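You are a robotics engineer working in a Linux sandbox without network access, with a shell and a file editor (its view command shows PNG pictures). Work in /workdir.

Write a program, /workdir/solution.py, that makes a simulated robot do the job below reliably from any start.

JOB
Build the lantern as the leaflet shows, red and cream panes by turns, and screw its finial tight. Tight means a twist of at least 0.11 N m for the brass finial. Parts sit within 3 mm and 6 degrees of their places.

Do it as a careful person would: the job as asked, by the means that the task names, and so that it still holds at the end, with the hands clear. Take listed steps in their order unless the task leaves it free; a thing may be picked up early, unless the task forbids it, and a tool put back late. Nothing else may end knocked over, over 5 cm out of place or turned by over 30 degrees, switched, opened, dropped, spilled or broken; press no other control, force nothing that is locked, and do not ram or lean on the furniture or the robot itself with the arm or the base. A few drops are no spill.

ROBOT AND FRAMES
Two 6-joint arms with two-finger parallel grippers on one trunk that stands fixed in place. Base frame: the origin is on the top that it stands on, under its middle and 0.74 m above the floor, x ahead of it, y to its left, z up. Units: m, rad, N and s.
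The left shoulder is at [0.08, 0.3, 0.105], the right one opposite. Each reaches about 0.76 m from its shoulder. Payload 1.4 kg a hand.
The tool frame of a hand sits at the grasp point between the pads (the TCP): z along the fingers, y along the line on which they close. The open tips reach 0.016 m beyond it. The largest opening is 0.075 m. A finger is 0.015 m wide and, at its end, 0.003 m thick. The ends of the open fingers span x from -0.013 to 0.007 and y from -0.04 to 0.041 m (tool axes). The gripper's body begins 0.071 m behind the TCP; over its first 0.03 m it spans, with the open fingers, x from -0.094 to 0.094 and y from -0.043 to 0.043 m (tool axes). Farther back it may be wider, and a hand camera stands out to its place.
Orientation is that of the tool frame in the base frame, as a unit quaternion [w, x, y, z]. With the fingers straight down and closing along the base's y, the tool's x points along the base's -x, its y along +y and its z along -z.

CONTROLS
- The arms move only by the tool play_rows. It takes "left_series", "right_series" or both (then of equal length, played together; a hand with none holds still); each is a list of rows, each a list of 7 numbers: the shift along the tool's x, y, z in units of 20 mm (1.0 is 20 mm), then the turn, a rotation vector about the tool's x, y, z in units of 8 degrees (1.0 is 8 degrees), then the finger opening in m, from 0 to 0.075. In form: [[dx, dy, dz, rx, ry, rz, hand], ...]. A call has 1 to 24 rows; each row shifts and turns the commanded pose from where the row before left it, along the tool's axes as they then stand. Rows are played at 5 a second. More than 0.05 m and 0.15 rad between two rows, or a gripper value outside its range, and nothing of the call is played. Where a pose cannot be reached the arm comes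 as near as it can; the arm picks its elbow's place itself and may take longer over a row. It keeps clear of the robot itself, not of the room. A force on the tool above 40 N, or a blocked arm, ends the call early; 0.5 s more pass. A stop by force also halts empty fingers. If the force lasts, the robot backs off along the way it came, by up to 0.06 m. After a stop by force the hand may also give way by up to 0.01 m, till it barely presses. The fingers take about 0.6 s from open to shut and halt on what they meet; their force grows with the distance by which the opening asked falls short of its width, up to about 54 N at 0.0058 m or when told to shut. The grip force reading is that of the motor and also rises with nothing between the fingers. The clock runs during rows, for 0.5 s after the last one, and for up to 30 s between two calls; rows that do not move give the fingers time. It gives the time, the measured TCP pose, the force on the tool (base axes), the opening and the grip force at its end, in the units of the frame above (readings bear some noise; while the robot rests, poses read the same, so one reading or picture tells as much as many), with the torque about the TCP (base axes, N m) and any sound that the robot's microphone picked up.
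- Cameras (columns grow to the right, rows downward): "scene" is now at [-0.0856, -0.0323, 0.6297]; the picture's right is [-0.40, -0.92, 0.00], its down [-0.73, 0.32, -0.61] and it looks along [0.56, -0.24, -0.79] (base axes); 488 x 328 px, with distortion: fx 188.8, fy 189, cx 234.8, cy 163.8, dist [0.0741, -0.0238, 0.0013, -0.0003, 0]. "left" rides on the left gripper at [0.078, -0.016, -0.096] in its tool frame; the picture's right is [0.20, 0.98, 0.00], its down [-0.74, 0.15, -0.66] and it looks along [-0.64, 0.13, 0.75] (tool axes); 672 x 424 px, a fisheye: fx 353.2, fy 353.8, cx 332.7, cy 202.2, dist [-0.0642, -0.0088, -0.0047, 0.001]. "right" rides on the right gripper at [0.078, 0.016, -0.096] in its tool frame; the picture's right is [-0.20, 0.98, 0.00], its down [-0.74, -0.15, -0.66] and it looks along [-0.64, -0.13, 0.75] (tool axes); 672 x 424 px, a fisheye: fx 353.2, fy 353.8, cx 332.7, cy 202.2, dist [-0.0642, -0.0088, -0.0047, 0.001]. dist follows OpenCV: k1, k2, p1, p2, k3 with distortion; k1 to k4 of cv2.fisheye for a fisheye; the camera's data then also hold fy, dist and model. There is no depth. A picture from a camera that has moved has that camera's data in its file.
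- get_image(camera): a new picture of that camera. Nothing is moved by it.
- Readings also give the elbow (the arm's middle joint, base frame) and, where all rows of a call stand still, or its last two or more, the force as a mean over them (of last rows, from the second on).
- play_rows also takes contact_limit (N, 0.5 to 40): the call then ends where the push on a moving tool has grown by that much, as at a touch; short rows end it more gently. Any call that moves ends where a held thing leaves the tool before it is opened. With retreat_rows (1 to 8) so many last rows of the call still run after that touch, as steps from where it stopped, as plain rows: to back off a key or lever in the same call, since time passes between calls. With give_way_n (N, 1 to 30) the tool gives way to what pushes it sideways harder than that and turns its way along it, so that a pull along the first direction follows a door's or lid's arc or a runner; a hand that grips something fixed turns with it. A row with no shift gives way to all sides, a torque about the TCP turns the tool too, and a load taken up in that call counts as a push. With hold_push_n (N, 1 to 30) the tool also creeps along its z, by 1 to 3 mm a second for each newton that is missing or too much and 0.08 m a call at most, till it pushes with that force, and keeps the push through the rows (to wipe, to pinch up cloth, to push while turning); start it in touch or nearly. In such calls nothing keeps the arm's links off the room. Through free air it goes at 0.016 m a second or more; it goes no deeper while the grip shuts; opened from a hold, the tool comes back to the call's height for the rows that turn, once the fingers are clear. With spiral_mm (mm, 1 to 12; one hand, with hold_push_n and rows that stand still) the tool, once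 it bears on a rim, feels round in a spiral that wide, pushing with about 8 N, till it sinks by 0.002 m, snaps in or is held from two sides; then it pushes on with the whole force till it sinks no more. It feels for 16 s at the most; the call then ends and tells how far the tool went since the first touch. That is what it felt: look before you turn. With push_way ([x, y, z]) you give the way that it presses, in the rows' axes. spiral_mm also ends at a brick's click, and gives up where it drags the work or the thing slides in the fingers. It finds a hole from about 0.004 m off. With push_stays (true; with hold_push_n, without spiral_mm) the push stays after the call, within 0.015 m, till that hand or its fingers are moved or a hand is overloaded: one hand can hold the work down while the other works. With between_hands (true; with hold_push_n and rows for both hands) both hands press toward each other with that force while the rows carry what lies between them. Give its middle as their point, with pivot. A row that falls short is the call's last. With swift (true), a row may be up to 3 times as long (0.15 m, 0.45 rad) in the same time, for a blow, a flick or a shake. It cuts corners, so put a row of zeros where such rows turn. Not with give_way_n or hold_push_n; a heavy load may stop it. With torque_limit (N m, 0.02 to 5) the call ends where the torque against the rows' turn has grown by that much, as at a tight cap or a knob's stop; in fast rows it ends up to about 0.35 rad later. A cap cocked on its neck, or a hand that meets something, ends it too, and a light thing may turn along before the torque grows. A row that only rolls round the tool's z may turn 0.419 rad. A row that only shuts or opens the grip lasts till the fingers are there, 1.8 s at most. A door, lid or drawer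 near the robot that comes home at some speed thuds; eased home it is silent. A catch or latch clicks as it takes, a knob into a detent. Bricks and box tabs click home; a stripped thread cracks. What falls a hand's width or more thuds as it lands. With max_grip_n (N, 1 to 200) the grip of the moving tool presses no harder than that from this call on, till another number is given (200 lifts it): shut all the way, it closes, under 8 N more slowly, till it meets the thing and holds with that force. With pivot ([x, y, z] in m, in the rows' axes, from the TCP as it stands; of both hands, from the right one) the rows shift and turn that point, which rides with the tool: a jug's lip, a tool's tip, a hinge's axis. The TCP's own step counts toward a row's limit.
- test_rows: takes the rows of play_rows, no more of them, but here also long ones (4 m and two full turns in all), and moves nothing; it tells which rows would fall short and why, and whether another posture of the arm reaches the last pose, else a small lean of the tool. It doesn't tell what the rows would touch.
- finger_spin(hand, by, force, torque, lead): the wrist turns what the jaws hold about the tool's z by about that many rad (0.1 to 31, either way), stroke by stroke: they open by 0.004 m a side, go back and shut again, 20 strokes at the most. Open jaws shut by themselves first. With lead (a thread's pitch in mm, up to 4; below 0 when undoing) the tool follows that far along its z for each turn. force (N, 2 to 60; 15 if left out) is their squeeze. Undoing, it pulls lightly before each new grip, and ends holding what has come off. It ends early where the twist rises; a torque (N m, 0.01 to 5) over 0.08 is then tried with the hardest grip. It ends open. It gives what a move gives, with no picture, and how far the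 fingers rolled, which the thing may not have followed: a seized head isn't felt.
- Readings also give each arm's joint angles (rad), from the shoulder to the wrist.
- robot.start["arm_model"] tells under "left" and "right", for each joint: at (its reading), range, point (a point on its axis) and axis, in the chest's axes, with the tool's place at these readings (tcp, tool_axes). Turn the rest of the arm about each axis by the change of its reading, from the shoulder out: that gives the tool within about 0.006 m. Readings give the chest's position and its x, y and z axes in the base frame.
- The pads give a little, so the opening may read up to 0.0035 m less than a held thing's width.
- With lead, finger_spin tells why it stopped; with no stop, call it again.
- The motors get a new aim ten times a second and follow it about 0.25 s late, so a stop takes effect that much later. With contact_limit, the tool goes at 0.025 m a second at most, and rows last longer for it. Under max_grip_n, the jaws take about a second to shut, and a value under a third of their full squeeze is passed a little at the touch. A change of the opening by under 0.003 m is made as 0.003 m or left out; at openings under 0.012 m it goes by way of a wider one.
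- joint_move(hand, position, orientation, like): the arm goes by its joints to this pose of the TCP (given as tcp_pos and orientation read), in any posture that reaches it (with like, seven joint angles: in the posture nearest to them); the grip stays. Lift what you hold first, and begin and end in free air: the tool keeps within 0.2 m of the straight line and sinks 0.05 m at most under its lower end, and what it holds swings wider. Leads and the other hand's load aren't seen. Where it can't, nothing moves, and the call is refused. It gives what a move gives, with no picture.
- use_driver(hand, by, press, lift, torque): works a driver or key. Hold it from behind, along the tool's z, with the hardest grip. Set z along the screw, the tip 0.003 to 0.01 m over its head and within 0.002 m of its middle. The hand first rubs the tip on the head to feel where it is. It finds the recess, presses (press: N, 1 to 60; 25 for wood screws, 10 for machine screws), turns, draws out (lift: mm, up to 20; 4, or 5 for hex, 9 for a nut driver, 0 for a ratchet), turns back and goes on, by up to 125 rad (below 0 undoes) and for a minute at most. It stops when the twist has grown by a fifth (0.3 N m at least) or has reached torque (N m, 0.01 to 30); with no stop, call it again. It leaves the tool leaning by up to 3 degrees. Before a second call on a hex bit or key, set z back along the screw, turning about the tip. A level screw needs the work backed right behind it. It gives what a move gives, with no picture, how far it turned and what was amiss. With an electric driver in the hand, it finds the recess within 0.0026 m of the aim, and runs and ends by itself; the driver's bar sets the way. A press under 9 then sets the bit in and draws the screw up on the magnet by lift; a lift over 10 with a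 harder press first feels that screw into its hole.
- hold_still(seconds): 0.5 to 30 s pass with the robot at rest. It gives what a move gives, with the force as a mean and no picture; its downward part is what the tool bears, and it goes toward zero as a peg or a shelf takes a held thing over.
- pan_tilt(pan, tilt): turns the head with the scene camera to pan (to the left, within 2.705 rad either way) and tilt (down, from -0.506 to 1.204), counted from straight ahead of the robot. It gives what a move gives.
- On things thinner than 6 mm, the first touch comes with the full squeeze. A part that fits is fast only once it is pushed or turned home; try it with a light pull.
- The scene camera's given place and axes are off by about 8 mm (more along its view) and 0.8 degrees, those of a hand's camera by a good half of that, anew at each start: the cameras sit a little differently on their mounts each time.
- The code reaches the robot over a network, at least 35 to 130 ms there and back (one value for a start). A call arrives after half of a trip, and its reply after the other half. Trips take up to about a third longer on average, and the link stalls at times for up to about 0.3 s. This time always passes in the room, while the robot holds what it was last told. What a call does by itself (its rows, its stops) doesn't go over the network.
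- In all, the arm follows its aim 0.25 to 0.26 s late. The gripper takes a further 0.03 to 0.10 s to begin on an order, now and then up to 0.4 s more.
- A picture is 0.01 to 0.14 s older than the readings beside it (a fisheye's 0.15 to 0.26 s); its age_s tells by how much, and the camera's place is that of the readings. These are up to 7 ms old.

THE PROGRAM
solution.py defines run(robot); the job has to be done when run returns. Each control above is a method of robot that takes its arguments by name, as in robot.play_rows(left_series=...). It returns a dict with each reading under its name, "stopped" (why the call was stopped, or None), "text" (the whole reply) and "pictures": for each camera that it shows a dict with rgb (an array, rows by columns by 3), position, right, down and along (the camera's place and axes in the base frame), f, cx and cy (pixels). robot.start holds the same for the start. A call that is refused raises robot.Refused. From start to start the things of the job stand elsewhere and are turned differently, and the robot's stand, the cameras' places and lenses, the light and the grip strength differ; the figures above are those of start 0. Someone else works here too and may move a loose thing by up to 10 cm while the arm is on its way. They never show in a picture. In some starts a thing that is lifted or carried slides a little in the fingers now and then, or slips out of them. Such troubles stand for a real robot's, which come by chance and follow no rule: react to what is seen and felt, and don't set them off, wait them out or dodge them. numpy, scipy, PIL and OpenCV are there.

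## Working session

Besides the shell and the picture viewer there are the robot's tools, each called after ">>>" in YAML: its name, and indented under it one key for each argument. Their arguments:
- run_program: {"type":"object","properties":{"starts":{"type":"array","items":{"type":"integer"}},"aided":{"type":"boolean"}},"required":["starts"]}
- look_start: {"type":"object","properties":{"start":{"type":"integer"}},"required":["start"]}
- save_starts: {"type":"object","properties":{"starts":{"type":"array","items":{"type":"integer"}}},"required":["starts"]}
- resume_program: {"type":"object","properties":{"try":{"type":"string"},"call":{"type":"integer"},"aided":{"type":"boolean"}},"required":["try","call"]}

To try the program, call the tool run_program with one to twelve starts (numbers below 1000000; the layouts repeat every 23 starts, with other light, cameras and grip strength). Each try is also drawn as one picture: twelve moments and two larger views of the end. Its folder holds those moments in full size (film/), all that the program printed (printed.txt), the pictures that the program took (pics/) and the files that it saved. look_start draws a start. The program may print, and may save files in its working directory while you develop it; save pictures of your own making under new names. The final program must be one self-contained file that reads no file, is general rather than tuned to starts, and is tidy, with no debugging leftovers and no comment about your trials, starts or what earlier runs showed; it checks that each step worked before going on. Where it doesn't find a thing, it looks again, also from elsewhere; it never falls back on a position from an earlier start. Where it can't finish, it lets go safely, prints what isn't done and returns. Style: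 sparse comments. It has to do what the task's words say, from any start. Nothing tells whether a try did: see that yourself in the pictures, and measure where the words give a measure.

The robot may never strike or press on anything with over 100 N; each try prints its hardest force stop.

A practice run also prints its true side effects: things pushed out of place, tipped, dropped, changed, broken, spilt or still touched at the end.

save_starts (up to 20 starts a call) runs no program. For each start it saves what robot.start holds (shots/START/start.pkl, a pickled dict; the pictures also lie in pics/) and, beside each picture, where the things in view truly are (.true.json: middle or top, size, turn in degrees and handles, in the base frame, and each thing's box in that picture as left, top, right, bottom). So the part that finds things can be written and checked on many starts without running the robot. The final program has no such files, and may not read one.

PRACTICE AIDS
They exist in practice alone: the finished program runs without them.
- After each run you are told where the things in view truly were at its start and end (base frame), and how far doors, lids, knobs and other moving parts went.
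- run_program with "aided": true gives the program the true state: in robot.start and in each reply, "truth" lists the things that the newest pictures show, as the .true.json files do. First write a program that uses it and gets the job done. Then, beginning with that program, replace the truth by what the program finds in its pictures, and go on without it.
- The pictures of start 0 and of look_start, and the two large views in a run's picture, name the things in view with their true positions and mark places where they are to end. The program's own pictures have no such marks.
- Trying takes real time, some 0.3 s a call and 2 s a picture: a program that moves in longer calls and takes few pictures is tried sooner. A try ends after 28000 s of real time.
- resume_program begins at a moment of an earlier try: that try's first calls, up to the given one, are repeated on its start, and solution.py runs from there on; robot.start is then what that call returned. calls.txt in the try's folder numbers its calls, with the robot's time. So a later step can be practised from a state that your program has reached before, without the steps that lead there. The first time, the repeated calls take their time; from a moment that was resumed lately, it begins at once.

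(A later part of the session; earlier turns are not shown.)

```bash
cd /workdir && ls && wc -l src/* dev/*.py && cat tools/build.sh && cat dev/trace.py dev/hooks.py dev/p2.py dev/fin.py dev/p15.py tools/st.py
```

```text
__pycache__
dev
pics
runs
shots
solution.py
src
src_040
start0
tools
view
   173 src/a_geom.py
   382 src/b_vision.py
   205 src/c_models.py
   261 src/d_arm.py
   243 src/e_find.py
   127 src/f_plan.py
   251 src/g_work.py
   113 src/h_hand.py
   351 src/i_build.py
   151 src/j_finial.py
    70 src/k_job.py
     8 src/z_run.py
    35 dev/e1.py
    24 dev/e10.py
    36 dev/e2.py
    31 dev/e3.py
    23 dev/e4.py
    26 dev/e5.py
    10 dev/e6.py
    67 dev/e7.py
    28 dev/e8.py
    12 dev/e9.py
    19 dev/fin.py
    43 dev/hooks.py
    89 dev/lib0.py
    32 dev/lib1.py
    99 dev/p1.py
    34 dev/p10.py
    22 dev/p11.py
    23 dev/p12.py
    10 dev/p13.py
    19 dev/p14.py
    22 dev/p15.py
     7 dev/p2.py
    12 dev/p3.py
    22 dev/p4.py
    28 dev/p5.py
    25 dev/p6.py
    11 dev/p7.py
    15 dev/p8.py
    19 dev/p9.py
    99 dev/trace.py
  3277 total
#!/bin/bash
cd /workdir
if [ -z "$1" ]; then cat src/[a-z]_*.py > solution.py; else cat src/[a-y]_*.py dev/hooks.py "${@/#/dev/}" > solution.py; fi
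python3 -m py_compile solution.py
import traceback
OUT=open('trace.txt','w')
def say(*a): print(*a,file=OUT); OUT.flush()
CALLS=[0]
class Counted:
    def __init__(s,r): s.r=r; s.start=r.start; s.Refused=r.Refused
    def __getattr__(s,n):
        f=getattr(s.r,n)
        def g(**k):
            o=f(**k); CALLS[0]+=1; return o
        return g
MID={'base':.016,'candle':.032,'post':.073,'pane':.066,'roof':.034,'finial':.0205}
def truth_of(a,name,near,within=.06):
    c=[t for t in (getattr(a,'truth',None) or []) if t['name'].endswith(name) and length(np.array(t['centre'])-near)<within]
    return min(c,key=lambda t:length(np.array(t['centre'])-near)) if c else None
def tcheck(w,part,t):
    p=apply(t,Z*MID[part.name]); u=truth_of(w.arm,part.name,p)
    if not u: return 'no truth'
    return 'true-est %s tilt %s/%.1f'%(mm(np.array(u['centre'])-p-OFF[0]),u['tilt'],lean(t)/DEG)
OFF=[np.zeros(3)]
LAST=[None]
_fit2=fit
def fit(*a,**k):
    LAST[0]=_fit2(*a,**k); return LAST[0]
def wrap_method(cls,name,before=None,after=None):
    f=getattr(cls,name)
    def g(self,*a,**k):
        b=before(self,*a,**k) if before else None
        try: r=f(self,*a,**k)
        except Trouble as e:
            if after:
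                try: after(self,b,e,*a,**k)
                except Exception: pass
            raise
        if after: after(self,b,r,*a,**k)
        return r
    setattr(cls,name,g)
lf=lambda:'%.2f/%d'%(LAST[0].match,LAST[0].seen)
now=lambda a:'t%.0f c%d'%(a.reply['time_s'],CALLS[0])
def _take(w,part,g):
    NAME[0]='take '+part.name; say('TAKE',part.name,mm(part.pose[:2,3]),'tilt %d h %.3f'%(round(np.arccos(-g[2,2])/DEG),g[2,3]),now(w.arm))
wrap_method(Hand,'take',_take,lambda w,b,r,*a:say('  taken',r or '',w.arm.width,w.arm.reply['right_grip_force']))
wrap_method(Hand,'see',lambda w,p:p.pose,lambda w,b,r,p:p.host is None and say('  see',len(LOG)-1,six(gap(b,LAST[0].pose)),lf(),tcheck(w,p,LAST[0].pose)))
def _sl(w,b,r,pic):
    u=truth_of(w.arm,'lantern base',w.base.pose[:3,3],.2)
    d=np.array(u['centre'])-apply(w.base.pose,Z*.016) if u else None
    if u and length(d)<.008: OFF[0]=d
    say('  lantern',pic.index,six(gap(b,LAST[0].pose)),lf(),'true-est',mm(d) if u else None)
wrap_method(Hand,'see_lantern',lambda w,p:w.base.pose,_sl)
wrap_method(Hand,'see_held',lambda w,p,*a:w.in_hand,lambda w,b,r,pic,*a:say('  held',pic.index,six(gap(pic.tool@b,LAST[0].pose)),lf(),'used' if b is not w.in_hand else 'kept',tcheck(w,w.held,pic.tool@w.in_hand)))
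CUR={}
def _put(w,seat,host): NAME[0]='put '+w.held.name; CUR.update(w=w,seat=seat,part=w.held,host=host); say(' PUT',now(w.arm))
wrap_method(Hand,'put',_put,lambda w,b,r,seat,host:say('  DONE',r or '',tcheck(w,CUR['part'],placed(seat,host))))
def _steer(a,b,r,tip,goal,*x,**k):
    if not r: say('  steer failed',mm(goal-apply(a.tool,tip)),(a.q/DEG).round(),now(a))
wrap_method(Arm,'steer',None,_steer)
def _rel(a,tip):
    w=CUR['w']; c=unit(a.tool[:3,1]*[1,1,0]); return mm(np.array([c,np.cross(Z,c),Z])@(apply(a.tool,tip)-(placed(CUR['seat'],CUR['host']))[:3,3]))
def _lower(a,b,r,tip,h):
    if b is not None: say('  lower',b,'->',_rel(a,tip),r,'F',a.force[2],now(a))
wrap_method(Arm,'lower',lambda a,tip,h:_rel(a,tip) if NAME[0].startswith('put') else None,_lower)
def save(w,fn):
    pickle.dump(dict(arms=[{k:getattr(a,k) for k in('errors','origin','doubt','slack','opening','load')} for a in sorted((w.arm,w.other),key=lambda a:a.side)],extra={k:getattr(w,k) for k in('berths','steadied','tight','surveyed')},errors=w.arm.errors,slack=w.arm.slack,opening=w.arm.opening,fixed=w.fixed,off=OFF[0],held=w.parts.index(w.held) if w.held else None,in_hand=w.in_hand,
        parts=[(p.name,next(n for n,v in globals().items() if v is p.model),p.place,w.parts.index(p.host) if p.host else None) for p in w.parts]),open(fn,'wb'))
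def restore(w,fn):
    d=pickle.load(open(fn,'rb')); w.arm.errors,w.arm.slack,w.arm.opening,w.fixed,OFF[0],w.in_hand=d['errors'],d['slack'],d['opening'],d['fixed'],d['off'],d['in_hand']
    w.arm.doubt=0.0; w.surveyed=True; w.__dict__.update(d.get('extra',{}))
    if 'arms' in d:
        for a,v in zip((w.other,w.arm),d['arms']): a.__dict__.update(v)
    else: w.fixed=w.fixed[:-1]
    w.parts=[Part(n,globals()[m],t) for n,m,t,h in d['parts']]
    for p,(n,m,t,h) in zip(w.parts,d['parts']): p.host=None if h is None else w.parts[h]
    one=lambda n:[p for p in w.parts if p.name==n]
    w.base,w.roof,w.candle,w.finial=(one(n)[0] for n in('base','roof','candle','finial')); w.posts,w.panes=one('post'),one('pane')
    w.held=None if d['held'] is None else w.parts[d['held']]; CALLS[0]=int(fn.split('_c')[-1].split('.')[0])
wrap_method(Hand,'see_roof',None,lambda w,b,r,pic:say('  roof',pic.index,six(gap(pose(Z*ROOF_Z),same_turn(w.roof.place,np.eye(4)))),lf()))
wrap_method(Fitter,'see_finial',None,lambda w,b,r:say('  gap',r if isinstance(r,Exception) else mm(r),lf(),ftruth(w),now(w.arm)))
wrap_method(Fitter,'stroke',None,lambda w,b,r,*a:r and say('  stroke',a,r,now(w.arm)))

def _mark(name):
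    def before(w,*a,**k):
        NAME[0]=name
        if w.surveyed and w.arm.side=='right': save(w,'state_c%d.pkl'%CALLS[0])
        if name!='install': say('*',name,now(w.arm))
    return before
for _n in('survey','install','draw_base_near','straighten_panes','steady_roof','fetch','screw_finial','regain','stand_down'): wrap_method(Job,_n,_mark(_n) if _n!='fetch' else (lambda w,p,t:p.name=='finial' and _mark('fetch')(w)))
def _why(w,b,r,*a):
    if isinstance(r,Exception): say('!',repr(r),now(w.arm),'<',' '.join('%s:%d'%(f.name,f.lineno) for f in traceback.extract_tb(r.__traceback__)[1:] if f.name!='g'))
wrap_method(Job,'work',None,_why); wrap_method(Job,'regain',None,_why)
wrap_method(Job,'locate',lambda w,p,*a:p.pose,lambda w,b,r,p,*a:say('  locate',p.name,r or '',six(gap(b,p.pose)),p.host and p.host.name,tcheck(w,p,p.pose)))
def _slants(w,b,r):
    out=[]; T=[t for d in LOG[-5:] for t in d['truth'] or []]; bs=[t for t in T if t['name']=='lantern base']
    if bs:
        B=same_turn(flat(*bs[0]['centre'][:2],bs[0]['yaw']*DEG),w.base.pose)
        for pane in w.panes:
            u=[(x,t['tilt']) for t in T if t['name'].endswith('silk pane') for x in [apply(inv(B@pane.place),t['centre'])] if length(x-Z*.065)<.009]
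            out.append(int(np.sign(u[-1][0][0])*u[-1][1]) if u else None)
    say('! slants',len(LOG)-5,r if isinstance(r,Exception) else np.array(r)/DEG,'true',out)
wrap_method(Job,'slants',None,_slants)


# ================================================================ development only
import pickle, time
np.set_printoptions(precision=4, suppress=True, linewidth=190)
LOG = []
REC = []
NAME = ['']
VERB = [True]
def tr(items, name): return [t for t in items if name in t['name']]
def dump():
    pickle.dump(LOG, open('log.pkl', 'wb')); pickle.dump(REC, open('rec.pkl', 'wb'))
def _picture(self, margin=4):
    r = self.robot.get_image(camera=self.side); d = dict(r['pictures'][self.side])
    d.update(name=NAME[0], cam=self.side, truth=r.get('truth'), q=self.q, slack=self.slack, g=self.width, errors=self.errors.copy(), origin=self.origin, time=self.reply['time_s'], rec=len(REC), fits=[])
    LOG.append(d); self.truth = r.get('truth')
    pic = Picture(d); pic.q, pic.slack, pic.width = self.q, self.slack, self.width; pic.index = len(LOG) - 1
    self.place(pic, margin); return pic
Arm.picture = _picture
def scene(robot):
    r = robot.get_image(camera='scene'); d = dict(r['pictures']['scene']); d.update(name=NAME[0], cam='scene', truth=r.get('truth'), fits=[]); LOG.append(d); return r.get('truth')
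_fit = fit
def fit(pics, model, guess, spread, *a, **k):
    f = _fit(pics, model, guess, spread, *a, **k)
    if NAME[0] != 'survey' and hasattr(pics, 'index') and not isinstance(pics, (list, tuple)):
        name = next((n for n, v in globals().items() if v is model), '?')
        LOG[pics.index]['fits'].append(dict(model=name, guess=guess, spread=spread, pose=f.pose, match=f.match, seen=f.seen, marks=f.marks[:, :3].astype(np.float32), hits=f.hits))
    return f
_read = Arm.read
def _logread(self, reply):
    _read(self, reply)
    extra = [l for l in reply['text'].split('\n') if l and not l.startswith(('time_s', 'left_', 'right_', 'chest', 'head pan', 'right joints allow', 'left joints allow'))]
    REC.append(dict(name=NAME[0], side=self.side, t=reply['time_s'], q=self.q, aim=getattr(self, 'aim', None), f=self.force, T=self.torque, g=self.width, gf=reply[self.side + '_grip_force'], tool=self.tool, extra=extra))
    if VERB[0] and len(REC) > 2 and (extra or reply.get('stopped')): say('   [%s %.1f]' % (NAME[0], reply['time_s']), *extra)
Arm.read = _logread
def mm(v): return np.round(np.asarray(v) / MM, 1)
def six(d): return np.round(np.asarray(d) / np.r_[[MM] * 3, [DEG] * 3], 1)
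def show(a, tag=''):
    t = a.tool
    print(tag, 't', a.reply['time_s'], 'p', mm(t[:3, 3]), 'aim-q', None if a.aim is None else np.round((a.aim - a.q) / DEG, 1), 'F', a.force, 'T', a.torque, 'g', a.width, a.reply[a.side + '_grip_force'])
def run(robot):
    try: probe(robot)
    finally: dump()
def probe(robot):
    robot=Counted(robot); w=Job(robot); NAME[0]='survey'
    try:
        w.rise(); w.persevere(4); w.stand_down(); w.report(); say(offs(robot))
    except Exception as e:
        print('ERROR',NAME[0],repr(e)); say(traceback.format_exc()); scene(robot); w.arm.picture()
    print(now(w.arm))
def ftruth(w):
    u=[t for t in w.arm.truth if t['name']=='brass finial']; r=[t for t in w.arm.truth if t['name']=='lantern roof']
    return [(t['centre'],t['yaw'],t['tilt']) for t in u+r]
def rd(w,tag,top):
    a=w.arm; t=a.tool@w.in_hand
    lag=(a.aim-a.q-a.friction(a.q)[0])/DEG if a.aim is not None else np.zeros(6)
    say(tag,mm(t[:3,3]-top),'lean %.1f yaw %.1f'%(lean(t)/DEG,wrap(heading(a.tool[:3,2])-bearing_from('right',top))/DEG),'lag',lag.round(1),'F',a.force,'T',a.torque,a.width,now(a),a.reply['stopped'] or '')
def offs(robot):
    T=scene(robot); b=[t for t in T if t['name']=='lantern base']
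    if not b: return 'no base'
    b=b[0]; B=flat(*b['centre'][:2],b['yaw']*DEG); out=['base %s %s'%(b['centre'][:2],b['yaw'])]
    for t in T:
        for n,pl,h in(('post',socket_place,.073),('pane',slot_place,.066)):
            if t['name'].endswith(n) and 'model' not in t['name']:
                d=[apply(inv(B@pl(k)),t['centre'])-Z*h for k in range(6)]; k=np.argmin([length(x) for x in d]); out.append('%s%d %s %s'%(n[:2],k,(d[k]/MM).round().astype(int),t['tilt']))
        if t['name']=='lantern roof': out.append('roof %s yaw %.0f tilt %s'%((apply(inv(B),t['centre'])/MM).round(),wrap((t['yaw']-b['yaw'])*DEG,60*DEG)/DEG,t['tilt']))
    return ' | '.join(out)
def pinch(w,k,roll,back=0,depth=.010):
    return w.roof.pose@spin(30+60*k)@pose((BASE_R*np.cos(30*DEG)+.016-depth+back,0,.016),hand_axes(np.pi,90*DEG))@spin(roll)
def probe(robot):
    robot=Counted(robot); w=Job(robot); NAME[0]='rel'; a=w.arm
    restore(w,'/workdir/runs/036_start8/state_c712.pkl')
    def T(pane):
        pic=a.picture(); b=[t for t in a.truth if t['name']=='lantern base'][0]; Bt=same_turn(flat(*b['centre'][:2],b['yaw']*DEG),w.base.pose)
        u=[(apply(inv(Bt@pane.place),t['centre']),t['tilt']) for t in a.truth if t['name'].endswith('silk pane')]
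        u=[(x,k) for x,k in u if length(x-Z*.065)<.009]
        return '%+.0f%s'%(u[0][0][0]/MM,"'"*u[0][1]) if u else '?'
    try:
        for pane in w.panes:
            g=w.best_hold(pane,pane.pose); w.approach(pane,g); a.relax()
            say('pane',w.panes.index(pane),'tcp',mm(apply(inv(pane.pose),a.tool[:3,3])),T(pane),now(a))
            for first in (.011,.0125,.014):
                out=[]
                for force in (50,10,10):
                    a.grip(0,max_grip_n=force,rest=8)
                    a.grip(first,rest=45); a.grip(.024,rest=2); out.append(T(pane))
                say('  ',first,*out,'tcp',mm(apply(inv(pane.pose),a.tool[:3,3])))
            w.lift_hand(); say('   up',T(pane))
    except Exception as e:
        print('TROUBLE',NAME[0],repr(e)); say(traceback.format_exc())
    print(now(w.arm))
from core import *
def state(fn):
    d=pickle.load(open(fn,'rb')); w=Job.__new__(Job); w.berths={'post':[],'pane':[]}; w.__dict__.update(d.get('extra',{})); w.arm=offline_arm(); w.robot=None
    w.arm.errors,w.arm.slack,w.arm.opening,w.fixed,w.in_hand=d['errors'],d['slack'],d['opening'],d['fixed'],d['in_hand']
    w.arm.doubt=0.0; w.other=offline_arm('left'); w.other.q=w.other.motors(reaching('left',.24,40,.225,0,19))[0]
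    if 'arms' in d:
        for a,v in zip((w.other,w.arm),d['arms']): a.__dict__.update(v)
    else: w.fixed=w.fixed[:-1]
    w.parts=[Part(n,globals()[m],t) for n,m,t,h in d['parts']]
    for p,(n,m,t,h) in zip(w.parts,d['parts']): p.host=None if h is None else w.parts[h]
    one=lambda n:[p for p in w.parts if p.name==n]
    w.base,w.roof,w.candle,w.finial=(one(n)[0] for n in('base','roof','candle','finial')); w.posts,w.panes=one('post'),one('pane')
    w.held=None if d['held'] is None else w.parts[d['held']]; return w
def why(room,q):
    t,p,_=chain(room.arm.side,room.arm.links(q)); hand=moved_balls(room.balls,room.stand@t); p=apply(room.stand,p)
    b=np.vstack([hand,strung(p[1],p[2],8,.034)[2:],strung(p[2],p[3],8,.036),strung(p[3],p[4],3,.04)])
    d=np.maximum.reduceat(room.planes[:,:3]@b[:,:3].T-room.planes[:,3:],room.firsts)-b[:,3]; i,j=np.unravel_index(d.argmin(),d.shape)
    return 'solid %d ball %d/%d %s at %s d %.4f own %.4f'%(i,j,len(hand),room.balls[j] if j<len(hand) else '',b[j],d.min(),min(beside(hand,p[1],p[2]),beside(hand,p[0]*[1,1,0],p[0]+.02*Z))-.046)
```

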